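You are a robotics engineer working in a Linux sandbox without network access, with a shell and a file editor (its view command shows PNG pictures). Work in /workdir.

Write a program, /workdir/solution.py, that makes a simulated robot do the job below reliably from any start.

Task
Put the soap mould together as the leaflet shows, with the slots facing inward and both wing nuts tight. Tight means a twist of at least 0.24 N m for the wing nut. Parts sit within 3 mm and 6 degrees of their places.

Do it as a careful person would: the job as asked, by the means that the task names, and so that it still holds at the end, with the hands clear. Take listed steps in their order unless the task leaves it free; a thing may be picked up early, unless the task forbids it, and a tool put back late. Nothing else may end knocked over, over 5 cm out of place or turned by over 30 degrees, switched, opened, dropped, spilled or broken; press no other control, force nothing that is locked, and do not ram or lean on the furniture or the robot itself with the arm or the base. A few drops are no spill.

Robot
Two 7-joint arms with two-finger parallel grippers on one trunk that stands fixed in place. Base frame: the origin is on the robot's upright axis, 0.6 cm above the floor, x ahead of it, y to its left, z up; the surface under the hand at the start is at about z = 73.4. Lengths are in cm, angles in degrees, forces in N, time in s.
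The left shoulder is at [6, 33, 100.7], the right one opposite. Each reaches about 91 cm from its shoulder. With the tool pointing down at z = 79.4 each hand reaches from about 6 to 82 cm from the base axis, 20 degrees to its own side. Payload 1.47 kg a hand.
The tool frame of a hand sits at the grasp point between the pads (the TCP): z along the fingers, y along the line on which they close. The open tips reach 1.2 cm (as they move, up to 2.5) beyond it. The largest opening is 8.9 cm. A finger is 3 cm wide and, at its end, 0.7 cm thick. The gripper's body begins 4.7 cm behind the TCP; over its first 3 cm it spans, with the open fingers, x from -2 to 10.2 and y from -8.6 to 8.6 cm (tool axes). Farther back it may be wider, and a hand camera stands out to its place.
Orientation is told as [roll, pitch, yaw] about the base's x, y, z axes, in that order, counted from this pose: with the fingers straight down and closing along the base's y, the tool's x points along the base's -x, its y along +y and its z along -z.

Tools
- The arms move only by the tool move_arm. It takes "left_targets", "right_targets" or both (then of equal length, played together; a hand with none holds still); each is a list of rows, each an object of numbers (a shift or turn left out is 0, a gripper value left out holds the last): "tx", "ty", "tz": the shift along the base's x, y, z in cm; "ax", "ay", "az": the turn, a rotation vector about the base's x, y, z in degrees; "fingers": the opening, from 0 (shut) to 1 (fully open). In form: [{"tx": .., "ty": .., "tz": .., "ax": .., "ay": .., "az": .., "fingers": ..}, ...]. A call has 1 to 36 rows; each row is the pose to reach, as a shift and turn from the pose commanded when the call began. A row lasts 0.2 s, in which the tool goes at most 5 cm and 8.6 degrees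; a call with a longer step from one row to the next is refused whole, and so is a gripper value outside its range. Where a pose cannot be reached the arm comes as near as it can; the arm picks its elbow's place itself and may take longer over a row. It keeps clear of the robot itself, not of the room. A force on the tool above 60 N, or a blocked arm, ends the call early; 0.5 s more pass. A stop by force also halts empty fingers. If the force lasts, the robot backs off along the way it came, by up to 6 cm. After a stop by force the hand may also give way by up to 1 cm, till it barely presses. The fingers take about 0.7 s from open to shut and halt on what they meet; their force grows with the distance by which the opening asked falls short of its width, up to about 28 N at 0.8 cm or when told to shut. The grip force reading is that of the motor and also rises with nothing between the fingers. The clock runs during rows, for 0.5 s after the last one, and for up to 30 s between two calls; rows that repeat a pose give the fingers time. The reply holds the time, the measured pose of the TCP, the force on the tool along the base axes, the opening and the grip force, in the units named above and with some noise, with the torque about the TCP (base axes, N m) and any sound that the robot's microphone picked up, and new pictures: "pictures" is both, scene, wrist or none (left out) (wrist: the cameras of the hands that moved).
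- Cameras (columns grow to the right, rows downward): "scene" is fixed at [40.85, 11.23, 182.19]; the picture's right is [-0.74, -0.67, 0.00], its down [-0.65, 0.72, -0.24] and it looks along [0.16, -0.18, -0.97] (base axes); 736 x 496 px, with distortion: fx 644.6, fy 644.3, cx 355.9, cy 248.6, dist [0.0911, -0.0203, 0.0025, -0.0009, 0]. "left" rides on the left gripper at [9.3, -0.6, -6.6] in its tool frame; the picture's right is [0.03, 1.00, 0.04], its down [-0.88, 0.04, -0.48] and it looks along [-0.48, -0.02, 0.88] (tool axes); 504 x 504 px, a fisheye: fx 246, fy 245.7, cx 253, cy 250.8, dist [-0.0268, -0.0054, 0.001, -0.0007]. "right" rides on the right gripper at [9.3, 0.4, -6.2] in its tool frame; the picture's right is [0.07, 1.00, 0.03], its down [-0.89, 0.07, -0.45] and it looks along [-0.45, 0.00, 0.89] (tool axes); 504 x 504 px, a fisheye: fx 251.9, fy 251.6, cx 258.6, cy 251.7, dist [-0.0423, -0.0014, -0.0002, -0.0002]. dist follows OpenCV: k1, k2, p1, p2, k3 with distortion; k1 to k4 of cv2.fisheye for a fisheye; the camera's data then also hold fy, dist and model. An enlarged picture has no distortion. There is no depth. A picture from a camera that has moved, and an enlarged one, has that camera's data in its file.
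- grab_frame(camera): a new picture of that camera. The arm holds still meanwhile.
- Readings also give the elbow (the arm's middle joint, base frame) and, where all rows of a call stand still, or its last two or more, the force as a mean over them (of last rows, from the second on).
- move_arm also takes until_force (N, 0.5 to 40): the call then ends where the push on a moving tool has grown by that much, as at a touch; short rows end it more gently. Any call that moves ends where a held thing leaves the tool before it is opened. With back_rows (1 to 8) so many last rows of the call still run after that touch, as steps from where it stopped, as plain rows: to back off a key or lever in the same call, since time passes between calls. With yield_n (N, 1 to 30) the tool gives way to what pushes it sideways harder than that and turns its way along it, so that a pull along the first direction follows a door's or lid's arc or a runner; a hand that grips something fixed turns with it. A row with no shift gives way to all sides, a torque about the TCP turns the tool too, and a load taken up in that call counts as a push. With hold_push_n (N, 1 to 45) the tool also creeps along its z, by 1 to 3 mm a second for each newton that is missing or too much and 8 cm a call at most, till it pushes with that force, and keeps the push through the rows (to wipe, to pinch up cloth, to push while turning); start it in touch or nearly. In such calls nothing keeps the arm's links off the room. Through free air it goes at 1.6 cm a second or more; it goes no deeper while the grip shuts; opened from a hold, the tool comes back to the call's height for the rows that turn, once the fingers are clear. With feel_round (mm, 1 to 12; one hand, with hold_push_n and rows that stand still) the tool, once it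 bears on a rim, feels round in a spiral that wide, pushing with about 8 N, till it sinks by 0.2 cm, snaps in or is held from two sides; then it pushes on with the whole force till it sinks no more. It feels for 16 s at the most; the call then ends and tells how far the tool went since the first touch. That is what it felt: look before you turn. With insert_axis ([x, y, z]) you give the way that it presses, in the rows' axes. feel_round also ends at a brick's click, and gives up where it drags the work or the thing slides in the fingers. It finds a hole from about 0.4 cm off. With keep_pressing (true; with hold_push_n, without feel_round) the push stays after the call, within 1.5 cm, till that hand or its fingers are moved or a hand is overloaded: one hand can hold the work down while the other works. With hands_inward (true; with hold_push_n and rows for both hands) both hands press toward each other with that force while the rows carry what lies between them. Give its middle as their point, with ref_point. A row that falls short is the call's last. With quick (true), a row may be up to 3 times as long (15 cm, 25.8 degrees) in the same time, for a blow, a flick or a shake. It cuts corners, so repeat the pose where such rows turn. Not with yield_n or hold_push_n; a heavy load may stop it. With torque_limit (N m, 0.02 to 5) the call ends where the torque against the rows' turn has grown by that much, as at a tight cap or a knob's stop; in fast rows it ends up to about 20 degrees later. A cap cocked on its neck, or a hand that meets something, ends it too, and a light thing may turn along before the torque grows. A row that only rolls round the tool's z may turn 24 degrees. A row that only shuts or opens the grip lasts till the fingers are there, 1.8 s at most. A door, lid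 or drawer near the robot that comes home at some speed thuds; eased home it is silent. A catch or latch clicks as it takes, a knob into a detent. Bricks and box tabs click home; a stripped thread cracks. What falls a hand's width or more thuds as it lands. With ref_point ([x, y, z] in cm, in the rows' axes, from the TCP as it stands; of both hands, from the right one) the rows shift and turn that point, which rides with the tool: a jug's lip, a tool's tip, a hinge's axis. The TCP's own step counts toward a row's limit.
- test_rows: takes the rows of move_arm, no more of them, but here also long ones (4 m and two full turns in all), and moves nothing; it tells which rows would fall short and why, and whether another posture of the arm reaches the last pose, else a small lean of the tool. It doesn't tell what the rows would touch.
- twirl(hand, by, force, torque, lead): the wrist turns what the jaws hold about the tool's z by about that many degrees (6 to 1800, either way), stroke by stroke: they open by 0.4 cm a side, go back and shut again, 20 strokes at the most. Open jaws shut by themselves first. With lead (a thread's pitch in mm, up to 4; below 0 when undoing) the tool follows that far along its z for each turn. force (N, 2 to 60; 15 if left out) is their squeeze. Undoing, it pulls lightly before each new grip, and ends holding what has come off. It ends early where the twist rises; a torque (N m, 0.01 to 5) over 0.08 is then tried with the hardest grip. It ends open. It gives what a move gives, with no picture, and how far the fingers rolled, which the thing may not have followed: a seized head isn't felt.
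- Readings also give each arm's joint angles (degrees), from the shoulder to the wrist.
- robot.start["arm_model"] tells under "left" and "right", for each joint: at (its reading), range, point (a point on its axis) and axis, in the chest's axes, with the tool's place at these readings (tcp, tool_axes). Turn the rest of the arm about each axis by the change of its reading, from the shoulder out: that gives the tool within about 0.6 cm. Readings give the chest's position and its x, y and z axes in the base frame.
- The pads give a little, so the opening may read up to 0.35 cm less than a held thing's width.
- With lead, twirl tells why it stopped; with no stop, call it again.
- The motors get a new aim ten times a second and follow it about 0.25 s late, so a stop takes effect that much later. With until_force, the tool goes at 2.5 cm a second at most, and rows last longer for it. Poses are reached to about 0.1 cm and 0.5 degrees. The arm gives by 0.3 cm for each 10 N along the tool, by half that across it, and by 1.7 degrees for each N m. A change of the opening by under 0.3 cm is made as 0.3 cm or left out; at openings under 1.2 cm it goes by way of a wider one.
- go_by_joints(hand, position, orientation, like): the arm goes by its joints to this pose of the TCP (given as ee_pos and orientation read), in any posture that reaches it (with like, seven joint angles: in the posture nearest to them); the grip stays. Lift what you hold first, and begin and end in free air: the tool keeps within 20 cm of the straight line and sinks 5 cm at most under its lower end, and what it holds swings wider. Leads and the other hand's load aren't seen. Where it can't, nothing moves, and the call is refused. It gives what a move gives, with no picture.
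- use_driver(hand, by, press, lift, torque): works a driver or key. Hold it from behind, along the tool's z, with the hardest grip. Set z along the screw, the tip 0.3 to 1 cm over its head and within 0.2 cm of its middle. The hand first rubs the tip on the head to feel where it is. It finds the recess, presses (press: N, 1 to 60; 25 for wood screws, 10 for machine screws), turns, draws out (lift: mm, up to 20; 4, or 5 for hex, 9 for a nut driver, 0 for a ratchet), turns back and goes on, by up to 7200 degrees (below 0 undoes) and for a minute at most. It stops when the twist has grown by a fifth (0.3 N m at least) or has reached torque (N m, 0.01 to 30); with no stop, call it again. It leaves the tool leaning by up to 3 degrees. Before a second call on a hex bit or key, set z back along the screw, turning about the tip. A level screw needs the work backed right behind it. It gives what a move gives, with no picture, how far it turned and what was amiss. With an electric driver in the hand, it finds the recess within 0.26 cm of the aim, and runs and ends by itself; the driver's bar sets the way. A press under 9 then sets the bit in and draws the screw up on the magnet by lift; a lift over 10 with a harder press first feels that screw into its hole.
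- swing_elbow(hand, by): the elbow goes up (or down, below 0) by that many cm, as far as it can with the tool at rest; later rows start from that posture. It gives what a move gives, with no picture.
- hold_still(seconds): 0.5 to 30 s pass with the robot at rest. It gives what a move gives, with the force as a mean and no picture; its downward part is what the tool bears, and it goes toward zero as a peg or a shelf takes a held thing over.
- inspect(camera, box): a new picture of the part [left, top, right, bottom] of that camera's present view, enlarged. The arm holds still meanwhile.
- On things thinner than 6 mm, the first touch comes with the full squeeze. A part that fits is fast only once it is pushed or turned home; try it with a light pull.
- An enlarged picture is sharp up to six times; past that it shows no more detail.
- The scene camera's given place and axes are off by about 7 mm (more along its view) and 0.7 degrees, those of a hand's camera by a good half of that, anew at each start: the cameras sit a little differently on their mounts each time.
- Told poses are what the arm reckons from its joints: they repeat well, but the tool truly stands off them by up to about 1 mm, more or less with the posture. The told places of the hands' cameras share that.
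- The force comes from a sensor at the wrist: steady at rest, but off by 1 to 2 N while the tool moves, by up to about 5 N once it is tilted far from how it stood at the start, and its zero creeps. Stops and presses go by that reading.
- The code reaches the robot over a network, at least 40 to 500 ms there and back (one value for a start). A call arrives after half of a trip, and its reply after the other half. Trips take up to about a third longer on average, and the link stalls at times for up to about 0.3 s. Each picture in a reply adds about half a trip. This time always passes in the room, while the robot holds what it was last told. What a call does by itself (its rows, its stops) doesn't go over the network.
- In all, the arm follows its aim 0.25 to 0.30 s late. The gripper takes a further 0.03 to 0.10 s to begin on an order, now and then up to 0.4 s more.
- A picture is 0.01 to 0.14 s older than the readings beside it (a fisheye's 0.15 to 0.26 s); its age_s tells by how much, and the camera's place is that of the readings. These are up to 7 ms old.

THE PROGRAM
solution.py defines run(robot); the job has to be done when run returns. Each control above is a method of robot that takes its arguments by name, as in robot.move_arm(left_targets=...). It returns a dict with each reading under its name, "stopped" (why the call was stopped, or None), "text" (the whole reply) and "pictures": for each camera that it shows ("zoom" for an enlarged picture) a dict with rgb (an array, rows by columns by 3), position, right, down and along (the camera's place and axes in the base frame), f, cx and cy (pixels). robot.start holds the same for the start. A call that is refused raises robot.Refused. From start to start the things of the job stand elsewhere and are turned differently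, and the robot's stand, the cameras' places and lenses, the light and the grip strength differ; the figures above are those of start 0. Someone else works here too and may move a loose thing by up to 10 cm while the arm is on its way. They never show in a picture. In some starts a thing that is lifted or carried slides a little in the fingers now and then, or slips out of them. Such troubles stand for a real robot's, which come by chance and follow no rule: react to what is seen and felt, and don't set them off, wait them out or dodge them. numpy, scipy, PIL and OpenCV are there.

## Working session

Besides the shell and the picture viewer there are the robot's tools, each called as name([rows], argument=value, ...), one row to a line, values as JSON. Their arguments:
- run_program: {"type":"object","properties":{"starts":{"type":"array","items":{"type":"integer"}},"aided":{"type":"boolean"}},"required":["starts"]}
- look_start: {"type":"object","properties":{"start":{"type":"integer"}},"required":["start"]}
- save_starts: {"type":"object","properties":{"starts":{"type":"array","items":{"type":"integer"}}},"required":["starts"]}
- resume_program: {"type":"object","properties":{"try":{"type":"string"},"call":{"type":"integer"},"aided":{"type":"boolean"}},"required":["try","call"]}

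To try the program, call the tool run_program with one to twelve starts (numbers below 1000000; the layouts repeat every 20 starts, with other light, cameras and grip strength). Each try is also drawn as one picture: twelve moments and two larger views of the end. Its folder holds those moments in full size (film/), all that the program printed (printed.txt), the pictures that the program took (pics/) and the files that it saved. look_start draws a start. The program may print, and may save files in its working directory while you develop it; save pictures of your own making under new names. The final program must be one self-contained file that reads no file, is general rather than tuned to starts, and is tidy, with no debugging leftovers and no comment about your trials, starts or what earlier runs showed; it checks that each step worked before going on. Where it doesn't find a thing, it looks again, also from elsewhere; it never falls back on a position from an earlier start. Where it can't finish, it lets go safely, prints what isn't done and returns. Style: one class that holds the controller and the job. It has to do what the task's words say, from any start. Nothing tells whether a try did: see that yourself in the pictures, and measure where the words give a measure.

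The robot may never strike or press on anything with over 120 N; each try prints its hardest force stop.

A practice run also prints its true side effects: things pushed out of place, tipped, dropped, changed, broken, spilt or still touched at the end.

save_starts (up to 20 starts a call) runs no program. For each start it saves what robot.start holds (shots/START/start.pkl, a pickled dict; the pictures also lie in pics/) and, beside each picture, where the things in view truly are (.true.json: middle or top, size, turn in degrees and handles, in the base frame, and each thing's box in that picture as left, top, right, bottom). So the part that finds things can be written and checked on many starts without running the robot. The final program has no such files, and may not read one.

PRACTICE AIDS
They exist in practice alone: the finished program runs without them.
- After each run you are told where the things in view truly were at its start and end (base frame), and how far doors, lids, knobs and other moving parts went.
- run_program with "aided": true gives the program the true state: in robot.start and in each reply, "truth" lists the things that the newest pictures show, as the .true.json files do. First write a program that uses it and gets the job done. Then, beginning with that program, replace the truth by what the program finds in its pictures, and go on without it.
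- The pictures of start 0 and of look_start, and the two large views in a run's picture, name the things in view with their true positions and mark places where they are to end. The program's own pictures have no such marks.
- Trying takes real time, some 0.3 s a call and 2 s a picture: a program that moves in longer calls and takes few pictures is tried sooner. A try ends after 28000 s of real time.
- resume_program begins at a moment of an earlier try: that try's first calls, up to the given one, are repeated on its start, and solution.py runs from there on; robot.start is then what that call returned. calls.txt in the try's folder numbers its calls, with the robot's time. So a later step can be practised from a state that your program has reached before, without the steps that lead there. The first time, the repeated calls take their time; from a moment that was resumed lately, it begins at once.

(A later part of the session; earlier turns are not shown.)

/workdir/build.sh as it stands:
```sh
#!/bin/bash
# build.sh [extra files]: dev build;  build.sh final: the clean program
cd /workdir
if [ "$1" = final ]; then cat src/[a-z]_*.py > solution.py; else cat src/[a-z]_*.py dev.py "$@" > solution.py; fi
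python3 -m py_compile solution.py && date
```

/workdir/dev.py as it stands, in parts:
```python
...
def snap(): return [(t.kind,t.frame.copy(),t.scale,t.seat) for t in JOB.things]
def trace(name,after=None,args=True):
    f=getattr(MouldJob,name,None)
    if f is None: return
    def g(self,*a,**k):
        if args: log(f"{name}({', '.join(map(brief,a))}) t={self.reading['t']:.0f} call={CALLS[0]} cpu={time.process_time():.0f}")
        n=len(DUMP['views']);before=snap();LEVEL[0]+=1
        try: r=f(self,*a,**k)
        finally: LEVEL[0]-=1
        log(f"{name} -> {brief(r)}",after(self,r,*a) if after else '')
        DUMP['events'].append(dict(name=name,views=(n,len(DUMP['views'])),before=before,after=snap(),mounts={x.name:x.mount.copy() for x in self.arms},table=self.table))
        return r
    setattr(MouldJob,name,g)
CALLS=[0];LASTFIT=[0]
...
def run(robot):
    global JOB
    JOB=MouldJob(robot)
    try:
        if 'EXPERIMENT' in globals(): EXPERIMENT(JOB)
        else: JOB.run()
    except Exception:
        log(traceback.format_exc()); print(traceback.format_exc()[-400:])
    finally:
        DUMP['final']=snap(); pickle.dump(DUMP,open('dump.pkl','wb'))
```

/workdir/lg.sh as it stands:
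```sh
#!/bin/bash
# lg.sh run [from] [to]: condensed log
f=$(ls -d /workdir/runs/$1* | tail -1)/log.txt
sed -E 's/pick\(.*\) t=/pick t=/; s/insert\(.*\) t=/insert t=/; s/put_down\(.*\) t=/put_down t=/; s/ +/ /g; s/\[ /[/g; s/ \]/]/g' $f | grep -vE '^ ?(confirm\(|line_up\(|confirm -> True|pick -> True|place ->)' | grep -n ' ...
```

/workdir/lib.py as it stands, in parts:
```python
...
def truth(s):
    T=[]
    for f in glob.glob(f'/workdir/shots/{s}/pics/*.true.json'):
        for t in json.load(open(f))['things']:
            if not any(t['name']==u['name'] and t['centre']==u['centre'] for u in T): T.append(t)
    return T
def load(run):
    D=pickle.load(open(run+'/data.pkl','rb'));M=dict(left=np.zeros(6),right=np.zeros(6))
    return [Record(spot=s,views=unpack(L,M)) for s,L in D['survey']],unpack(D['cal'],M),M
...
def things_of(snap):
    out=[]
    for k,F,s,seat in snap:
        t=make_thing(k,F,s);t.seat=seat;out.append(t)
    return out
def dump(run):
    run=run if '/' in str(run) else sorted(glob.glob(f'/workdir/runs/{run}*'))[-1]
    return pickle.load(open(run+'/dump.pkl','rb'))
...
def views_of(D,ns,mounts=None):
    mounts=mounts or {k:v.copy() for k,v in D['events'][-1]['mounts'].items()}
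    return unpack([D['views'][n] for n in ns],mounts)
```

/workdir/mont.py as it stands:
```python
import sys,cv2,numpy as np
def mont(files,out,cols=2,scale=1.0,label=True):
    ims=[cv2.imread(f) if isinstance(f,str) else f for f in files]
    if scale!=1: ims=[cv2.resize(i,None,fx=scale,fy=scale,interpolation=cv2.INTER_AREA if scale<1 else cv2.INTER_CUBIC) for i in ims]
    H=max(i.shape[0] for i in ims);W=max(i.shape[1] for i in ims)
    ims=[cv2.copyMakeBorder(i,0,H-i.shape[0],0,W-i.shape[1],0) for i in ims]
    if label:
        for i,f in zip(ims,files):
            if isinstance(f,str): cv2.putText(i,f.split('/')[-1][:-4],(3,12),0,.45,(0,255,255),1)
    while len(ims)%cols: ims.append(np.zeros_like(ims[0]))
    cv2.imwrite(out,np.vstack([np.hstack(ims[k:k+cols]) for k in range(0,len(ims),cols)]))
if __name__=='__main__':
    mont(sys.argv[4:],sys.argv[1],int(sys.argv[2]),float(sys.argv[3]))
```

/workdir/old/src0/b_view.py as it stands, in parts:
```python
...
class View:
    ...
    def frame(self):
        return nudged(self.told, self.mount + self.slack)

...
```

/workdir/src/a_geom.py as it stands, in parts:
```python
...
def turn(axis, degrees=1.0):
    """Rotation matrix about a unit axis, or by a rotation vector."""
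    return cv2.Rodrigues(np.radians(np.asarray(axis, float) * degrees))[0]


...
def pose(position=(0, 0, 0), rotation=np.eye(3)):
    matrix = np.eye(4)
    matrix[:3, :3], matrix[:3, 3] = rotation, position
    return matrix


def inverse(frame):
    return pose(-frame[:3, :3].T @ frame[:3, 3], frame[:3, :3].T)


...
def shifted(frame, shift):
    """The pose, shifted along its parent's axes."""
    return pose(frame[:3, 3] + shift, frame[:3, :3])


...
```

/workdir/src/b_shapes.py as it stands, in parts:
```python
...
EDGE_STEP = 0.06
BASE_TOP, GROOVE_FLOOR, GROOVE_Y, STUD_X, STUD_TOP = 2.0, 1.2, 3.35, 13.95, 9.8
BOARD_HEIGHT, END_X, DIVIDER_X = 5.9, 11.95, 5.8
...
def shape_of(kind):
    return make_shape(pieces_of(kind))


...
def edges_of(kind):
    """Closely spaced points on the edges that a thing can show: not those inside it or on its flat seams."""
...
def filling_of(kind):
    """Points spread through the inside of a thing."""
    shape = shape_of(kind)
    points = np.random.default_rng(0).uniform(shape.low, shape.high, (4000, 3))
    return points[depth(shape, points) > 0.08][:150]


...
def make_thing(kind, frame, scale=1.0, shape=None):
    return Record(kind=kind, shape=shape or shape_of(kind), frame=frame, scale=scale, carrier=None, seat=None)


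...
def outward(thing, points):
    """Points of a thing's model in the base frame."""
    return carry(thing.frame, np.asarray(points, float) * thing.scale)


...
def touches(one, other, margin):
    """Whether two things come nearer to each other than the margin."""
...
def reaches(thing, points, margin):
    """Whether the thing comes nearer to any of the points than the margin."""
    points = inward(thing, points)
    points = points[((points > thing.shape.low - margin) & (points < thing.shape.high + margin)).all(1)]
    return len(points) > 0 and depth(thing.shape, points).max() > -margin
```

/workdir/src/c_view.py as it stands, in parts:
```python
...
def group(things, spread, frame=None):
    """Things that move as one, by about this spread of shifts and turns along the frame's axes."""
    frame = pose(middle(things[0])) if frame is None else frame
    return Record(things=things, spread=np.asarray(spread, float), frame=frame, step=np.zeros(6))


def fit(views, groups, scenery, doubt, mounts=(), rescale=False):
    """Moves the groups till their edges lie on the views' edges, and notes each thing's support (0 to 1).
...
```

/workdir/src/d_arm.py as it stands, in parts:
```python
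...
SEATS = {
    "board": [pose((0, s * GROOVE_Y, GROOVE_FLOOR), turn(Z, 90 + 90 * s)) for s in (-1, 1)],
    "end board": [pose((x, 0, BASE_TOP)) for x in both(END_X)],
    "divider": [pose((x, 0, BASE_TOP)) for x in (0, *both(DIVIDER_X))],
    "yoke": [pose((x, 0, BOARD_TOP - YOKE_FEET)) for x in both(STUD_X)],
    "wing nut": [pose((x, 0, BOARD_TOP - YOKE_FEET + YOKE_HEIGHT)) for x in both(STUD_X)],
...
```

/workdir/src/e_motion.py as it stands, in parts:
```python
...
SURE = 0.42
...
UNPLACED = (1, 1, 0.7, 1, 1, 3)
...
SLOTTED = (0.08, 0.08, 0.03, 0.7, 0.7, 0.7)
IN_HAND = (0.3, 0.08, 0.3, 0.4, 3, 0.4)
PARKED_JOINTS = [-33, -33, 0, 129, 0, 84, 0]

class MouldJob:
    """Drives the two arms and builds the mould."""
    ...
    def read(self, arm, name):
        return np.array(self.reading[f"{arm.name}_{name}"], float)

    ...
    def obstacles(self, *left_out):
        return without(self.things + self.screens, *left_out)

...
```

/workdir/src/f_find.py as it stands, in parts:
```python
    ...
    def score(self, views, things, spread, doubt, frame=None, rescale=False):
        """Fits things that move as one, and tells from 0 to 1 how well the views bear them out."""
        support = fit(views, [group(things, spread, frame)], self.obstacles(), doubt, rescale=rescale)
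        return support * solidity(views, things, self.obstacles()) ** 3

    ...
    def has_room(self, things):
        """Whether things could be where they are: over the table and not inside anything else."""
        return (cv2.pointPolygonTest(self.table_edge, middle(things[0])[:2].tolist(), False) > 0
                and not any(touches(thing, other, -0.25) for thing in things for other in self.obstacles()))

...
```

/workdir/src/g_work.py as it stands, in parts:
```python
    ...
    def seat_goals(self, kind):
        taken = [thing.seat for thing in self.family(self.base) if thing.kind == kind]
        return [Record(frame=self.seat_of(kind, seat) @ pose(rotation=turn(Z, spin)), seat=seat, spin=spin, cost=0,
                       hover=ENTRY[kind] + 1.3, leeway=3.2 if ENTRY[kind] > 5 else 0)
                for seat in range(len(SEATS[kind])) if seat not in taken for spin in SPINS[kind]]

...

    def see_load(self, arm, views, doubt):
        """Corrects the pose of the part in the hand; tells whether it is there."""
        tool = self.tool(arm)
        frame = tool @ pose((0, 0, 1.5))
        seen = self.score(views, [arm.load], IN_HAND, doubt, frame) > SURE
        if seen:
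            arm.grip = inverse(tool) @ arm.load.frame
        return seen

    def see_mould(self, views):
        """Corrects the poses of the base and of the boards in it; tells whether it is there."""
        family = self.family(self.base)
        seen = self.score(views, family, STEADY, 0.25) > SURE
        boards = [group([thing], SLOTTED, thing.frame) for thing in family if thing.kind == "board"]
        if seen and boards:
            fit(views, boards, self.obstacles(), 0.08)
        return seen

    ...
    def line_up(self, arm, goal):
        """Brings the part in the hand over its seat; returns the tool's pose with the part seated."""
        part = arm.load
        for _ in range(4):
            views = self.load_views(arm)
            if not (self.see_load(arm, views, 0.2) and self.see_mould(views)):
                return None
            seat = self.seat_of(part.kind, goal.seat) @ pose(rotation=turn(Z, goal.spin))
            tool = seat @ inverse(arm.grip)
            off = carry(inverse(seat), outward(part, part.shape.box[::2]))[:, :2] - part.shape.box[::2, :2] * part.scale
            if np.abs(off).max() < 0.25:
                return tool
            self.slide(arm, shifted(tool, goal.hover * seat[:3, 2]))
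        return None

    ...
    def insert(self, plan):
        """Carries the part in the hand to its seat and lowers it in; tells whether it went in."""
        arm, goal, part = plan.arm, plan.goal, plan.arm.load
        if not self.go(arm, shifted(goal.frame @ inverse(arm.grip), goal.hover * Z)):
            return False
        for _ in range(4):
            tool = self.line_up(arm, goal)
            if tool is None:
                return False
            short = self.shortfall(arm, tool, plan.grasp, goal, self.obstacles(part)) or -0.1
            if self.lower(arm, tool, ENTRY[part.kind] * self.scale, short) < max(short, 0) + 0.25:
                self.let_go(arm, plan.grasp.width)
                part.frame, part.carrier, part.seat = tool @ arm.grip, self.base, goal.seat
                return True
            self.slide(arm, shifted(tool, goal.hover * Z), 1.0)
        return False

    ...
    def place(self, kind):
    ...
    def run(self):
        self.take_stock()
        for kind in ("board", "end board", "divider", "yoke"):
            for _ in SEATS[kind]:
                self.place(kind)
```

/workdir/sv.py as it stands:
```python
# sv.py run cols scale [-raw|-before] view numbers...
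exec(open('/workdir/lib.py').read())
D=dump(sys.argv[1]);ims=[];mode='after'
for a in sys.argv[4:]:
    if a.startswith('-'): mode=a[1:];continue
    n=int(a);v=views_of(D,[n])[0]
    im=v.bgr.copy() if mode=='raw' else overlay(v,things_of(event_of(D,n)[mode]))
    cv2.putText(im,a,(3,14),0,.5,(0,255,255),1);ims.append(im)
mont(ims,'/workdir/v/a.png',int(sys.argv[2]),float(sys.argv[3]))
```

```bash
cd /workdir && python3 - <<'E'
import re
p='src/e_motion.py';s=open(p).read()
s=s.replace("IN_HAND = (0.3, 0.08, 0.3, 0.4, 3, 0.4)\n","GRIPPED = (0.05, 0.08, 0.04, 0.4, 0.4, 0.4)\nSLID = (0.5, 0.08, 0.5, 0.5, 8, 0.5)\n")
open(p,'w').write(s)
p='src/f_find.py';s=open(p).read()
s=s.replace("""                and not any(touches(thing, other, -0.25) for thing in things for other in self.obstacles()))""",
"""                and not any(touches(thing, other, -0.25) or reaches(other, outward(thing, filling_of(thing.kind)), -0.2)
                            for thing in things for other in self.obstacles()))""")
open(p,'w').write(s)
p='src/g_work.py';s=open(p).read()
a=s.index("    def see_load");b=s.index("    def see_mould")
s=s[:a]+'''    def see_load(self, arm, views):
        """Corrects the pose of the part in the hand; tells whether it is there."""
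        part, tool, guesses = arm.load, self.tool(arm), []
        for spread, doubt, handicap in ((GRIPPED, 0.06, 0), (SLID, 0.25, 0.06), (SLID, 0.7, 0.07)):
            part.frame = tool @ arm.grip
            guesses.append((self.score(views, [part], spread, doubt, tool @ pose((0, 0, 1.5))) - handicap, part.frame))
        score, part.frame = max(guesses, key=lambda guess: guess[0])
        if score > SURE - 0.05:
            arm.grip = inverse(tool) @ part.frame
        return score > SURE - 0.05

'''+s[b:]
s=s.replace("self.see_load(arm, views, 0.2)","self.see_load(arm, views)")
s=s.replace("< max(short, 0) + 0.25","< max(short, 0) + 0.4")
s=s.replace("""            for _ in SEATS[kind]:
                self.place(kind)""","""            while self.seat_goals(kind):
                self.place(kind)""")
open(p,'w').write(s)
p='dev.py';s=open(p).read()
s=s.replace("""        DUMP['events'].append(""","""        if LEVEL[0]==0: save_state(self)
        DUMP['events'].append(""")
s=s.replace("def trace(","""def save_state(job):
    d={k:v for k,v in job.__dict__.items() if k not in('robot','survey')}
    d['reading']={k:v for k,v in d['reading'].items() if k not in('pictures','truth')}
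    pickle.dump(d,open(f'state_{CALLS[0]}.pkl','wb'))
def trace(""",1)
s=s.replace("""    JOB=MouldJob(robot)
""","""    if 'RESUME' in globals():
        JOB=MouldJob.__new__(MouldJob); JOB.__dict__.update(pickle.load(open(f'/workdir/runs/{RESUME[0]}/state_{RESUME[1]}.pkl','rb')))
        JOB.robot=robot; JOB.survey=[]; JOB.reading={**JOB.reading,**robot.start}; CALLS[0]=RESUME[1]; MouldJob.take_stock=lambda j:None
    else: JOB=MouldJob(robot)
""")
open(p,'w').write(s)
E
./build.sh
```

```text
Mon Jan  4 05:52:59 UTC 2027
```

run_program(starts=[0])

```text
start 0: the program ran to its end; ended at 399 s after 217 calls; force stops 0; side effects: mould divider is still touched; picture: runs/013_start0/film.png
truly, at the start (base frame, cm): mould base middle [53.0, -5.7, 78.3], turned -105.0 degrees; slotted board middle [66.4, -1.3, 77.2], turned -102.0 degrees; end board middle [60.7, 32.2, 76.5], turned 88.0 degrees; wooden yoke middle [60.8, -30.0, 74.6], turned 154.0 degrees; slotted board middle [71.9, -2.5, 77.2], turned -102.0 degrees; end board middle [60.0, 16.3, 76.5], turned 88.0 degrees; wooden yoke middle [71.9, -24.3, 74.6], turned -180.0 degrees; white divider middle [60.5, 28.2, 77.4], turned 88.0 degrees; white divider middle [60.3, 24.2, 77.4], turned 88.0 degrees; white divider middle [60.2, 20.3, 77.4], turned 88.0 degrees; wing nut middle [70.5, -41.4, 74.2], turned 58.0 degrees; wing nut middle [55.5, -27.7, 74.2], turned -12.0 degrees; divider rack middle [60.3, 24.2, 74.6], turned -92.0 degrees; board rack middle [69.1, -1.9, 74.6], turned -102.0 degrees
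truly, at the end (base frame, cm): mould base middle [53.0, -5.7, 78.3], turned -105.0 degrees; slotted board middle [49.7, -4.9, 77.7], turned -105.0 degrees; end board middle [49.9, -17.2, 78.1], turned 75.0 degrees; wooden yoke middle [60.8, -30.0, 74.6], turned 154.0 degrees; slotted board middle [56.2, -6.7, 77.7], turned 75.0 degrees; end board middle [56.1, 5.7, 78.1], turned 75.0 degrees; wooden yoke middle [71.9, -24.3, 74.6], turned -180.0 degrees; white divider middle [60.5, 28.3, 77.4], turned 87.0 degrees; white divider middle [60.3, 24.3, 77.4], turned 87.0 degrees; white divider middle [52.8, -5.7, 85.0], turned 74.0 degrees; wing nut middle [70.5, -41.4, 74.2], turned 58.0 degrees; wing nut middle [55.5, -27.7, 74.2], turned -12.0 degrees; board rack middle [69.1, -1.9, 74.6], turned -102.0 degrees; divider rack middle [60.3, 24.3, 74.6], turned -92.0 degrees; leaflet middle [90.5, -10.3, 87.2], turned -102.0 degrees
ecent call last):
  File "solution.py", line 1385, in run
    else: JOB.run()
          ~~~~~~~^^
  File "solution.py", line 1302, in run
    self.place(kind)
    ~~~~~~~~~~^^^^^^
  File "solution.py", line 1342, in g
    try: r=f(self,*a,**k)
           ~^^^^^^^^^^^^^
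  File "solution.py", line 1296, in place
    raise RuntimeError("could not place " + kind)
RuntimeError: could not place divider
```

```bash
cd /workdir && ./lg.sh 013 17 200 | grep -v '^[0-9]*: *!' | cut -c1-150; ls runs/013_start0/*.pkl
```

```text
17:divider<[60.46 28.13 74.08][-0.2 0. 87.5]>
18:yoke<[60.84 -29.9 73.52][0. -0.2 154.3]>
19:yoke<[71.85 -24.23 73.53][0. 0. 0.3]>
20:wing nut<[69.64 -40.91 74.3][90. -0. 58.3]>
21:wing nut<[55.8 -26.72 74.3][90. -0. -10.9]>
22:leaflet<[81.25 -8.5 73.52][0. 0. -11.4]>
23: place(board) t=166 call=104 cpu=24
24: plan -> plan(right pt[0. 0. 4.7] at<[66.41 -1.54 80.48][-1. 10. -102.2]> to<[49.69 -5.12 80.9][-0. 9.9 -105.1]> seat 1 cost 0.35) 
25: pick t=166 call=104 cpu=24
26: score [v38 v39] board rack 3 0.57 sup 0.48 n 552 moved [-0.05 -0.04 -0.1] [-0.66 -0.04 0.03]
27: score [v38 v39] board 1 0.60 sup 0.61 n 1197 moved [-0.02 0.07 0.02] [0.72 0.19 -0.02]
28: set_fingers -> 1.21 
29: insert t=203 call=114 cpu=25
30: score [v40 v41 v42] board 1 0.56 sup 0.56 n 1233 moved [-0.01 -0.02 -0.] [-0.04 -0.07 0.07]
31: score [v40 v41 v42] board 1 0.56 sup 0.56 n 1249 moved [0.07 0.01 0.19] [0.07 -1.06 0.16]
32: score [v40 v41 v42] board 1 0.57 sup 0.57 n 1229 moved [-0.04 -0.01 0.01] [0.03 0.15 0.07]
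33: score [v40 v41 v42] base 1 0.68 sup 0.68 n 1539 moved [0. 0.02 0.05] [-0.16 -0.09 0.07]
34: line_up -> <[49.66 -5.15 80.96][179.8 -10.2 74.9]> 
35: lower -> -0.076 entry 0.80 short -0.10 F [0.1 0.3 -0.2] off [0.03 0.02] [-0.12 0.04 0.01]
36: set_fingers -> 1.93 
37: insert -> True 
38: place(board) t=218 call=123 cpu=26
39: plan -> plan(right pt[4.5 0. 4.7] at<[70.89 -7.12 80.31][0.4 -10. 78.]> to<[57.39 -2.02 80.97][0.1 -9.8 -105.1]> seat 0 cost 1.14) 
40: pick t=218 call=123 cpu=27
41: score [v43 v44] board rack 2 0.47 sup 0.41 n 837 moved [0.07 -0.03 -0.03] [-0.4 0.02 -0.08]
42: score [v43 v44] board 1 0.56 sup 0.56 n 842 moved [0.11 -0.02 0.03] [-0.11 -0.5 0.02]
43: set_fingers -> 1.21 
44: insert t=237 call=132 cpu=27
45: score [v45 v46 v47] board 1 0.62 sup 0.62 n 1273 moved [-0.03 0.01 0.02] [0.04 0.28 0.06]
46: score [v45 v46 v47] board 1 0.62 sup 0.62 n 1267 moved [-0.03 0.01 0.02] [0.05 0.3 0.06]
47: score [v45 v46 v47] board 1 0.62 sup 0.62 n 1273 moved [-0.03 0.01 0.02] [0.04 0.3 0.06]
48: score [v45 v46 v47] base 2 0.66 sup 0.56 n 869 moved [-0.02 -0.03 -0.07] [0.05 0.01 -0.03]
49: line_up -> <[57.43 -2.05 80.93][179.9 9.6 74.8]> 
50: lower -> -0.0473 entry 0.80 short -0.10 F [-0.2 -0.1 1.8] off [0.02 0.01] [0.14 0.08 0.04]
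51: set_fingers -> 1.93 
52: insert -> True 
53: place(end board) t=258 call=142 cpu=29
54: plan -> plan(left pt[0. -2.15 4.35] at<[62.07 16.11 80.2][0. 0. 177.5]> to<[58.12 5.16 81.61][-0.1 -0.1 165.1]> seat 1 cost 0.89) 
55: pick t=258 call=142 cpu=29
56: score [v48 v49] plate rack 6 0.56 sup 0.56 n 312 moved [0.09 -0.06 -0.17] [0.18 0.05 0.01]
57: score [v48 v49] end board 1 0.56 sup 0.56 n 336 moved [-0. -0.03 -0.01] [-0.32 -0. 0.12]
58: set_fingers -> 1.01 
59: insert t=282 call=153 cpu=30
60: score [v50 v51 v52] end board 1 0.62 sup 0.62 n 260 moved [0.03 0.01 0.02] [-0.21 0.08 -0.12]
61: score [v50 v51 v52] end board 1 0.65 sup 0.65 n 244 moved [0.02 0.13 -0.04] [-1. 0.11 -0.02]
62: score [v50 v51 v52] end board 1 0.65 sup 0.65 n 244 moved [0.02 0.13 -0.04] [-0.99 0.11 -0.03]
63: score [v50 v51 v52] base 3 0.62 sup 0.61 n 925 moved [0.01 0.02 -0.01] [0.47 0.2 0.03]
64: line_up -> <[58.23 5.12 81.54][179.9 0.8 -15.]> 
65: lower -> 1.83 entry 5.07 short 1.80 F [-0.2 -0.1 -0.3] off [-0.01 -0.04] [0.15 0.08 -0.16]
66: set_fingers -> 1.67 
67: insert -> True 
68: place(end board) t=297 call=162 cpu=31
69: plan -> plan(left pt[0. 2.15 4.35] at<[58.56 32.29 80.02][0.1 0. 177.6]> to<[47.87 -16.67 81.63][0.1 -0.4 164.9]> seat 0 cost 1.01) 
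70: pick t=297 call=162 cpu=31
71: score [v53 v54] plate rack 5 0.63 sup 0.66 n 432 moved [0.04 0.08 -0.03] [0.31 0.16 0.01]
72: score [v53 v54] end board 1 0.52 sup 0.52 n 396 moved [0.01 -0.05 0.] [-0.43 -0.11 -0.04]
73: set_fingers -> 1.01 
74: insert t=310 call=170 cpu=32
75: score [v55 v56 v57] end board 1 0.54 sup 0.54 n 553 moved [0.01 0.04 -0.04] [0.43 -0.35 0.01]
76: score [v55 v56 v57] end board 1 0.53 sup 0.53 n 574 moved [0.02 0.06 -0.04] [0.52 -0.41 -0.28]
77: score [v55 v56 v57] end board 1 0.48 sup 0.48 n 574 moved [0.01 -0.36 -0.08] [-3.41 -0.42 0.13]
78: score [v55 v56 v57] base 4 0.60 sup 0.46 n 943 moved [0.02 -0.01 0.02] [-0.33 0.12 -0.23]
79: line_up -> <[47.77 -16.57 81.68][179.4 -0.5 -15.1]> 
80: lower -> 1.79 entry 5.07 short 1.80 F [-0.1 -0.2 0.] off [-0.01 -0.02] [0.11 -0.09 -0.18]
81: set_fingers -> 1.67 
82: insert -> True 
83: place(divider) t=329 call=179 cpu=33
84: plan -> plan(left pt[0. 0. 6.] at<[60.14 20.34 81.61][0.2 0. 177.6]> to<[52.98 -5.69 83.2][0.3 0.3 164.9]> seat 0 cost 0.03) 
85: pick t=329 call=179 cpu=33
86: score [v58 v59] plate rack 4 0.66 sup 0.67 n 319 moved [0.04 -0.03 0.04] [0.04 -0.01 0.06]
87: score [v58 v59] divider 1 0.69 sup 0.69 n 208 moved [-0. -0.01 -0.] [-0.29 0.04 0.05]
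88: set_fingers -> 0.29 
89: insert t=345 call=188 cpu=34
90: score [v60 v61 v62] divider 1 0.73 sup 0.73 n 293 moved [-0.01 0.04 0.02] [0.27 0.15 0.05]
91: score [v60 v61 v62] divider 1 0.83 sup 0.83 n 370 moved [-0.01 -0.08 0.43] [1.63 0.14 0.17]
92: score [v60 v61 v62] divider 1 0.83 sup 0.83 n 371 moved [-0.01 -0.08 0.43] [1.64 0.14 0.17]
93: score [v60 v61 v62] base 5 0.66 sup 0.58 n 736 moved [-0.02 0.01 0.01] [0.08 0.05 0.08]
94: line_up -> <[52.75 -5.65 82.76][179.8 -2.1 -15.2]> 
96: play short <[52.75 -5.65 82.66][0.2 2.1 164.8]> at <[52.74 -5.7 83.26][0. 2.2 164.8]> [-0.4 -0.2 0.3] [28. 33.9 14.4 94.4 -11.4 51.1 31.7]
97: lower -> 0.502 entry 5.07 short -0.10 F [-0.4 -0.2 0.3] off [0.02 0.05] [0.16 0.11 0.01]
98: score [v63 v64 v65] divider 1 0.83 sup 0.83 n 377 moved [0.01 0. -0.01] [0.08 0.03 0.02]
99: score [v63 v64 v65] divider 1 0.83 sup 0.83 n 377 moved [0.01 0. 0.01] [0.18 0.03 0.01]
100: score [v63 v64 v65] divider 1 0.83 sup 0.83 n 378 moved [0.01 0. 0.01] [0.16 0.03 0.01]
101: score [v63 v64 v65] base 5 0.67 sup 0.60 n 738 moved [0. -0.01 -0.] [-0.01 -0.05 -0.02]
102: line_up -> <[52.74 -5.67 82.76][179.9 -2.2 -15.4]> 
104: play short <[52.74 -5.67 82.66][0.1 2.2 164.6]> at <[52.76 -5.7 83.25][0. 2.1 164.8]> [-0.2 0.3 0.9] [28.2 34. 14.2 94.2 -11.2 51.3 31.6]
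105: lower -> 0.492 entry 5.07 short -0.10 F [-0.2 0.3 0.9] off [0.05 0.02] [0.1 -0.09 -0.21]
106: score [v66 v67 v68] divider 1 0.86 sup 0.86 n 376 moved [-0.03 0.01 0.] [0.03 0.05 0.17]
107: score [v66 v67 v68] divider 1 0.86 sup 0.86 n 376 moved [-0.03 0.02 0.01] [0.07 0.05 0.18]
108: score [v66 v67 v68] divider 1 0.86 sup 0.86 n 376 moved [-0.03 0.02 0.] [0.07 0.05 0.18]
109: score [v66 v67 v68] base 5 0.66 sup 0.59 n 741 moved [-0.01 -0. 0.05] [0.03 -0.04 -0.01]
110: line_up -> <[52.75 -5.68 82.81][-180. -2.2 -15.2]> 
112: play short <[52.75 -5.68 82.71][-0. 2.2 164.8]> at <[52.8 -5.65 83.26][0. 2.2 164.8]> [-0.2 0.1 0.7] [28.3 33.8 13.9 94.4 -11.1 51.1 31.5]
113: lower -> 0.455 entry 5.07 short -0.10 F [-0.2 0.1 0.7] off [0.06 -0.04] [-0. 0.01 0.02]
114: score [v69 v70 v71] divider 1 0.84 sup 0.84 n 377 moved [0.02 0. -0.] [0.04 -0.03 -0.11]
115: score [v69 v70 v71] divider 1 0.84 sup 0.84 n 376 moved [0.02 -0. 0.02] [0.14 -0.03 -0.12]
116: score [v69 v70 v71] divider 1 0.84 sup 0.84 n 377 moved [0.02 -0. 0.02] [0.13 -0.04 -0.13]
117: score [v69 v70 v71] base 5 0.67 sup 0.61 n 739 moved [-0. -0.01 -0.03] [-0.04 0.05 0.04]
118: line_up -> <[52.75 -5.69 82.78][179.9 -2.3 -15.4]> 
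120: play short <[52.75 -5.69 82.68][0.1 2.3 164.6]> at <[52.76 -5.66 83.25][0. 2.2 164.8]> [-0.3 -0.4 0.4] [28.5 33.8 13.8 94.5 -10.9 51. 31.5]
121: lower -> 0.473 entry 5.07 short -0.10 F [-0.3 -0.4 0.4] off [0.02 -0.03] [0.09 -0.07 -0.21]
122: insert -> False 
123: Traceback (most recent call last):
124: File "solution.py", line 1385, in run
125: else: JOB.run()
126: ~~~~~~~^^
127: File "solution.py", line 1302, in run
128: self.place(kind)
129: ~~~~~~~~~~^^^^^^
130: File "solution.py", line 1342, in g
131: try: r=f(self,*a,**k)
132: ~^^^^^^^^^^^^^
133: File "solution.py", line 1296, in place
134: raise RuntimeError("could not place " + kind)
135:RuntimeError: could not place divider
136:
runs/013_start0/dump.pkl
runs/013_start0/state_104.pkl
runs/013_start0/state_123.pkl
runs/013_start0/state_142.pkl
runs/013_start0/state_162.pkl
runs/013_start0/state_179.pkl
```

```bash
cd /workdir && python3 sv.py 013 3 1 -raw 60 61 62 -after 60 61 62
```

```text
(no output)
```

View /workdir/v/a.png

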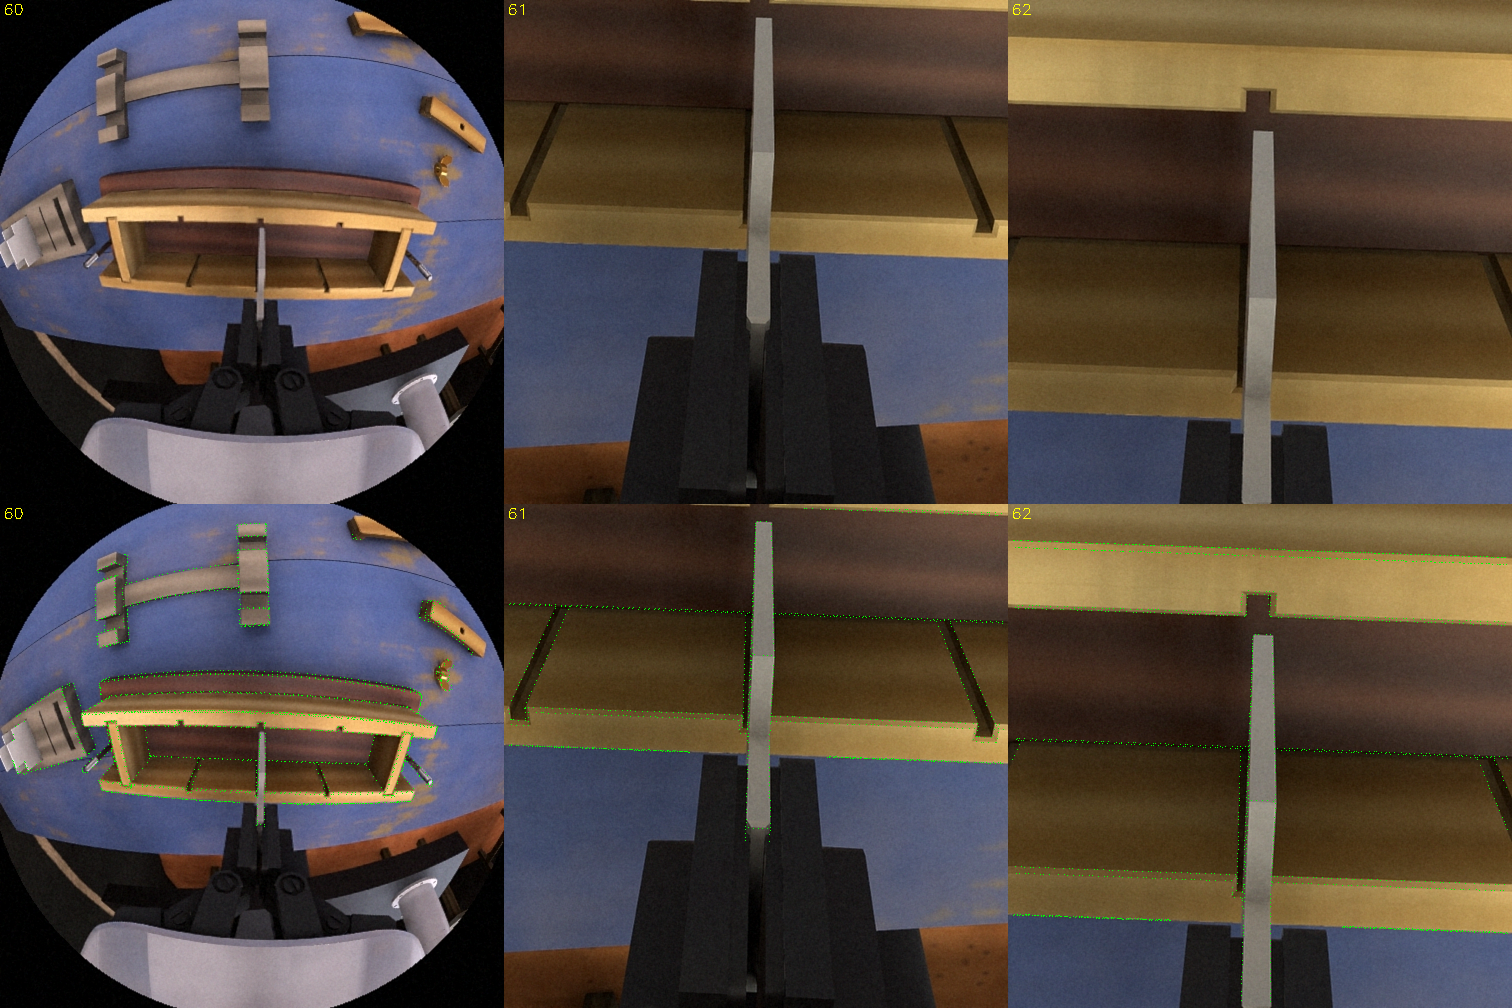

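```bash
cd /workdir && cat > t2.py <<'E'
exec(open('/workdir/lib.py').read())
D=dump('013')
ev=[e for e in D['events'] if e['name']=='calibrate'][0]
print(ev['views'])
ns=list(range(*ev['views']))
for top,floor,stud in ((2.0,1.2,9.8),(2.1,1.3,9.8),(2.2,1.4,9.8),(2.2,1.4,10.0),(2.3,1.5,9.8)):
    BASE_TOP,GROOVE_FLOOR,STUD_TOP=top,floor,stud
    shape_of.cache_clear();edges_of.cache_clear()
    M={k:v.copy() for k,v in ev['mounts'].items()}
    V=[v for v in views_of(D,ns,M) if v.stance.blinds]
    b=things_of(ev['after'])[0]; b.frame=shifted(b.frame,(2.0-top)*Z)
    s=fit(V,[group([b],UNPLACED)],[],0.1,[M['left'],M['right']],rescale=True)
    print(top,floor,stud,f'{s:.4f}',b.frame[:3,3],f'{b.scale:.4f}',M['left'],M['right'])
E
python3 t2.py; python3 sv.py 013 3 1 -after 18 19 22 23 40 42
```

```text
(16, 38)
2.0 1.2 9.8 0.7517 [52.953 -5.74  73.603] 0.9930 [ 0.294  0.366  0.122 -0.114  0.246  0.042] [-0.012  0.081 -0.54  -0.183 -0.317 -0.373]
2.1 1.3 9.8 0.7563 [52.954 -5.738 73.504] 0.9931 [ 0.289  0.373  0.12  -0.105  0.255  0.042] [-0.014  0.083 -0.544 -0.179 -0.312 -0.376]
2.2 1.4 9.8 0.7542 [52.954 -5.74  73.409] 0.9930 [ 0.292  0.375  0.12  -0.1    0.258  0.012] [-0.014  0.081 -0.541 -0.184 -0.304 -0.405]
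2.2 1.4 10.0 0.7523 [52.954 -5.739 73.404] 0.9928 [ 0.286  0.377  0.13  -0.093  0.264  0.023] [-0.015  0.083 -0.533 -0.174 -0.305 -0.397]
2.3 1.5 9.8 0.7506 [52.953 -5.739 73.315] 0.9927 [ 0.298  0.387  0.124 -0.081  0.234  0.049] [-0.013  0.091 -0.539 -0.167 -0.316 -0.364]
```

View /workdir/v/a.png

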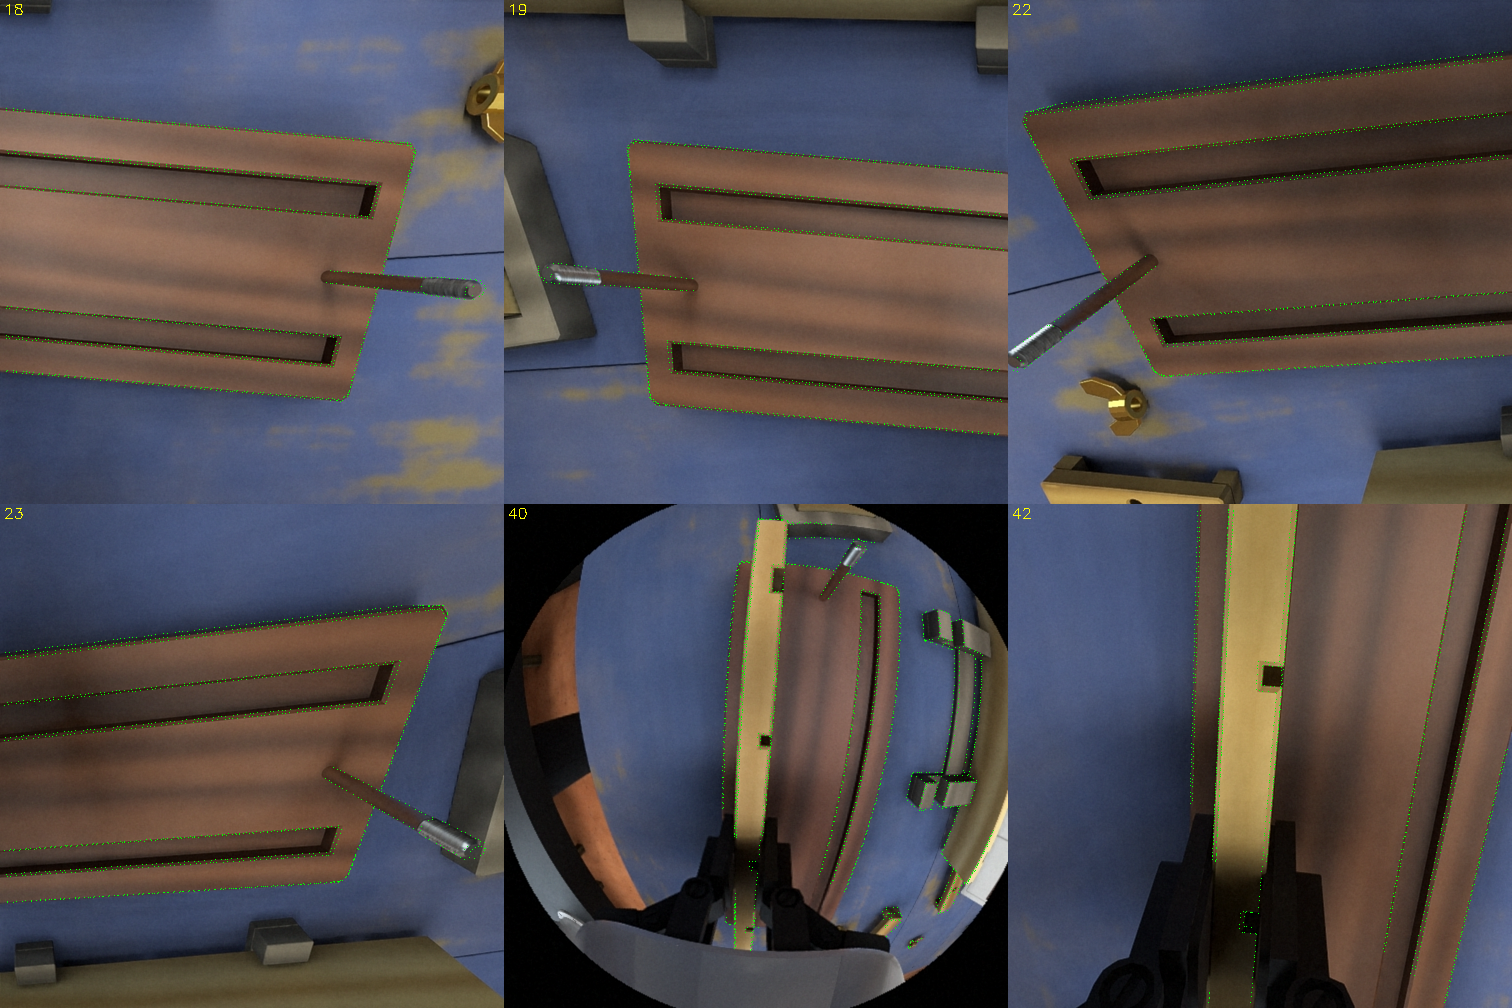

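```bash
cd /workdir && sed -i 's/^BASE_TOP, GROOVE_FLOOR, GROOVE_Y, STUD_X, STUD_TOP = 2.0, 1.2,/BASE_TOP, GROOVE_FLOOR, GROOVE_Y, STUD_X, STUD_TOP = 2.2, 1.4,/' src/b_shapes.py && cat collect.py && cat > t2.py <<'E'
exec(open('/workdir/lib.py').read())
for s in (9,13):
    S,C,M=load(f'runs/010_start{s}')
    T=truth(s); tb=[t for t in T if t['name']=='mould base'][0]
    print(tb, len(C))
    H={'mould base':4.9,'slotted board':.8+2.95,'end board':3.1,'white divider':4.0,'wooden yoke':1.2,'board rack':1.2,'divider rack':1.2}
    sc=tb['size'][0]/33
    tab=np.mean([t['centre'][2]-H[t['name']]*sc for t in T if t['name'] in H])
    b=make_thing('base',pose((*tb['centre'][:2],tab),turn(Z,tb['turn'] if 'turn' in tb else tb['turn_deg'])),sc)
    for d in (0.6,0.3,0.1): r=fit(C,[group([b],UNPLACED)],[],d,[M['left'],M['right']],rescale=True)
    print(s,'true table',tab,'scale',sc,'fit',r,b.frame[:3,3],b.scale,M)
E
python3 t2.py
```

```text
import pickle,time
def pack(v):
    return dict(lens=v.lens.__dict__,told=v.stance.told,sid=id(v.stance),blinds=[(b.kind,b.frame) for b in v.stance.blinds],png=v.png,hand=v.hand)
_mv=make_view
def make_view(picture,stance):
    v=_mv(picture,stance); v.png=cv2.imencode('.png',np.asarray(picture['rgb'])[...,::-1])[1]; v.hand='left' if stance.mount is JOB.left.mount else 'right'; return v
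def run(robot):
    global JOB
    j=JOB=MouldJob(robot)
    for a in j.arms: j.unfold(a)
    for a in j.arms: j.look_over_table(a)
    B=pickle.loads(BASES)
    key=tuple(np.round(robot.start['left_ee_pos'][:2],1))
    b=min(B,key=lambda b:norm(np.array(b[0])-key))
    base=make_thing('base',pose((b[1][0],b[1][1],j.table),turn(Z,b[2])),0.97)
    cal=j.look_round(j.right,base)+j.look_round(j.left,base)
    pickle.dump(dict(survey=[(s.spot,[pack(v) for v in s.views]) for s in j.survey],cal=[pack(v) for v in cal]),open('data.pkl','wb'))
BASES=b'\x80\x04\x95\x05\x05\x00\x00\x00\x00\x00\x00]\x94(]\x94(G@F>\xb8Q\xeb\x85\x1fG@)z\xe1G\xae\x14{e]\x94(G@J\x80\x00\x00\x00\x00\x00G\xc0\x16\xcc\xcc\xcc\xcc\xcc\xcdG@S\x9333333eG\xc0Z@\x00\x00\x00\x00\x00\x87\x94]\x94(G@Fo\\(\xf5\xc2\x8fG@&\x94z\xe1G\xae\x14e]\x94(G@I\xd9\x99\x99\x99\x99\x9aG\xc0\x12ffffffG@S\xc0\x00\x00\x00\x00\x00eG@Y\xc0\x00\x00\x00\x00\x00\x87\x94]\x94(G@C\xb1\xeb\x85\x1e\xb8RG@8Tz\xe1G\xae\x14e]\x94(G@F\x8c\xcc\xcc\xcc\xcc\xcdG@5\xcc\xcc\xcc\xcc\xcc\xcdG@S\xb9\x99\x99\x99\x99\x9aeG@V\x00\x00\x00\x00\x00\x00\x87\x94]\x94(G@B\xa1G\xae\x14z\xe1G@M\x05\x1e\xb8Q\xeb\x85e]\x94(G@I\xa6fffffG@\x1c\xcc\xcc\xcc\xcc\xcc\xcdG@S\x86fffffeG@Z@\x00\x00\x00\x00\x00\x87\x94]\x94(G@B\xc0\x00\x00\x00\x00\x00G@&\xe1G\xae\x14z\xe1e]\x94(G@E\xf333333G\xc0\nffffffG@S\xd9\x99\x99\x99\x99\x9aeG\xc0Y\x00\x00\x00\x00\x00\x00\x87\x94]\x94(G@Bk\x85\x1e\xb8Q\xecG@*L\xcc\xcc\xcc\xcc\xcde]\x94(G@GY\x99\x99\x99\x99\x9aG@\x15\x99\x99\x99\x99\x99\x9aG@S\xac\xcc\xcc\xcc\xcc\xcdeG\xc0Q\x80\x00\x00\x00\x00\x00\x87\x94]\x94(G@F\x1e\xb8Q\xeb\x85\x1fG@+Q\xeb\x85\x1e\xb8Re]\x94(G@GY\x99\x99\x99\x99\x9aG\xc0\x12\x00\x00\x00\x00\x00\x00G@S\xc0\x00\x00\x00\x00\x00eG\xc0W@\x00\x00\x00\x00\x00\x87\x94]\x94(G@Cs33333G@\x11\xcc\xcc\xcc\xcc\xcc\xcde]\x94(G@DY\x99\x99\x99\x99\x9aG\xc0#\x00\x00\x00\x00\x00\x00G@S\xb333333eG\xc0W\x00\x00\x00\x00\x00\x00\x87\x94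]\x94(G@B\xc5\x1e\xb8Q\xeb\x85G@&\x80\x00\x00\x00\x00\x00e]\x94(G@F\x19\x99\x99\x99\x99\x9aG@\x0c\xcc\xcc\xcc\xcc\xcc\xcdG@S\xd333333eG\xc0R\x80\x00\x00\x00\x00\x00\x87\x94]\x94(G@F+\x85\x1e\xb8Q\xecG@*ffffffe]\x94(G@D\x8c\xcc\xcc\xcc\xcc\xcdG@\x1e\x00\x00\x00\x00\x00\x00G@S\xac\xcc\xcc\xcc\xcc\xcdeG\xc0U\x00\x00\x00\x00\x00\x00\x87\x94]\x94(G@F\x9c(\xf5\xc2\x8f\\G@<p\xa3\xd7\n=qe]\x94(G@Is33333G@-\xcc\xcc\xcc\xcc\xcc\xcdG@S\xc6fffffeG\xc0Q\x00\x00\x00\x00\x00\x00\x87\x94]\x94(G@G\x1dp\xa3\xd7\n=G?\xa9\x99\x99\x99\x99\x99\x9ae]\x94(G@A\x19\x99\x99\x99\x99\x9aG\xc0 \xcc\xcc\xcc\xcc\xcc\xcdG@S\xd9\x99\x99\x99\x99\x9aeG\xc0V\xc0\x00\x00\x00\x00\x00\x87\x94]\x94(G@C#\xd7\n=p\xa4G@\x1fz\xe1G\xae\x14{e]\x94(G@B\x00\x00\x00\x00\x00\x00G\xc0\x12\x00\x00\x00\x00\x00\x00G@S\x8c\xcc\xcc\xcc\xcc\xcdeG@U\x80\x00\x00\x00\x00\x00\x87\x94]\x94(G@Ds33333G@5\xae\x14z\xe1G\xaee]\x94(G@GL\xcc\xcc\xcc\xcc\xcdG@"\x00\x00\x00\x00\x00\x00G@S\x9333333eG\xc0Y\x00\x00\x00\x00\x00\x00\x87\x94]\x94(G@B\xf5\xc2\x8f\\(\xf6G@#W\n=p\xa3\xd7e]\x94(G@L333333G@\x08\xcc\xcc\xcc\xcc\xcc\xcdG@S\xa6fffffeG\xc0[\xc0\x00\x00\x00\x00\x00\x87\x94]\x94(G@B\x82\x8f\\(\xf5\xc3G@)\xae\x14z\xe1G\xaee]\x94(G@L\xcc\xcc\xcc\xcc\xcc\xcdG\xc0\x1effffffG@S\x9333333eG\xc0Y\xc0\x00\x00\x00\x00\x00\x87\x94]\x94(G@F,\xcc\xcc\xcc\xcc\xcdG@*aG\xae\x14z\xe1e]\x94(G@D\x19\x99\x99\x99\x99\x9aG\xc0\x16\x00\x00\x00\x00\x00\x00G@S\xcc\xcc\xcc\xcc\xcc\xcdeG\xc0U\x00\x00\x00\x00\x00\x00\x87\x94]\x94(G@G\x1e\xb8Q\xeb\x85\x1fG\xbf\xf4\xcc\xcc\xcc\xcc\xcc\xcde]\x94(G@FY\x99\x99\x99\x99\x9aG\xc0&\x99\x99\x99\x99\x99\x9aG@S\xac\xcc\xcc\xcc\xcc\xcdeG\xc0^\x00\x00\x00\x00\x00\x00\x87\x94]\x94(G@E\xd0\xa3\xd7\n=qG@.\xf0\xa3\xd7\n=qe]\x94(G@H\xb333333G@\x04\xcc\xcc\xcc\xcc\xcc\xcdG@Ss33333eG@U\x00\x00\x00\x00\x00\x00\x87\x94]\x94(G@DN\x14z\xe1G\xaeG@6=p\xa3\xd7\n=e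]\x94(G@M333333G@\x19\x99\x99\x99\x99\x99\x9aG@S\xc6fffffeG\xc0U\x80\x00\x00\x00\x00\x00\x87\x94e.'
{'name': 'mould base', 'centre': [41.1, 7.5, 78.7], 'size': [32.8, 11.4, 9.8], 'yaw': -84.0, 'tilt': 0, 'foot_top_z': [73.8, 83.5], 'box': [243, 233, 441, 334]} 16Traceback (most recent call last):
  File "/workdir/t2.py", line 9, in <module>
    b=make_thing('base',pose((*tb['centre'][:2],tab),turn(Z,tb['turn'] if 'turn' in tb else tb['turn_deg'])),sc)
                                                                                            ~~^^^^^^^^^^^^
KeyError: 'turn_deg'
```

```bash
cd /workdir && sed -i "s/tb\['turn'\] if 'turn' in tb else tb\['turn_deg'\]/tb['yaw']/; s/    print(tb, len(C))//" t2.py && python3 t2.py; python3 - <<'E'
exec(open('/workdir/lib.py').read())
R={}
for s in range(20):
    T=truth(s); tb=[t for t in T if t['name']=='mould base'][0]; sc=tb['size'][0]/33
    for t in T: R.setdefault(t['name'],[]).append(np.r_[np.array(t['size'])/sc,(np.array(t['foot_top_z'])-tb['foot_top_z'][0])/sc,t['tilt']])
for k,v in R.items(): print(k,np.mean(v,0),np.std(v,0)[-1])
E
```

```text
9 true table 73.80954545454546 scale 0.9939393939393939 fit 0.75994693487411 [41.031  7.499 73.841] 1.0092835560548143 {'left': array([-0.337,  0.343, -0.147,  0.508,  0.118, -0.06 ]), 'right': array([ 0.252, -0.423,  0.051, -0.12 ,  0.119,  0.203])}
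13 true table 73.41727272727272 scale 0.996969696969697 fit 0.7455904993505917 [46.51   9.027 73.385] 0.9984197878419596 {'left': array([-0.085,  0.094,  0.697,  0.102,  0.111,  0.05 ]), 'right': array([ 0.366,  0.273, -0.576, -0.241,  0.229, -0.621])}
mould base [33.    11.495  9.794  0.     9.805  0.   ] 0.0
slotted board [30.393  1.209  5.896  0.804  6.7    0.   ] 0.0
end board [1.009 6.198 4.995 0.605 5.619 0.   ] 0.0
wooden yoke [ 2.218 10.199  2.413  0.005  2.413  0.   ] 0.0
white divider [0.307 6.198 6.813 0.605 7.402 0.   ] 0.0
wing nut [ 3.801  1.552  2.218  0.     1.573 90.   ] 0.0
divider rack [20.006  9.003  2.409  0.     2.409  0.   ] 0.0
board rack [16.385 10.001  2.412  0.     2.418  0.   ] 0.0
leaflet [43.587 19.973 27.511  0.    27.486  0.   ] 0.0
unwrapped soap [5.433 5.332 4.93  0.    4.93  0.   ] 0.0
```

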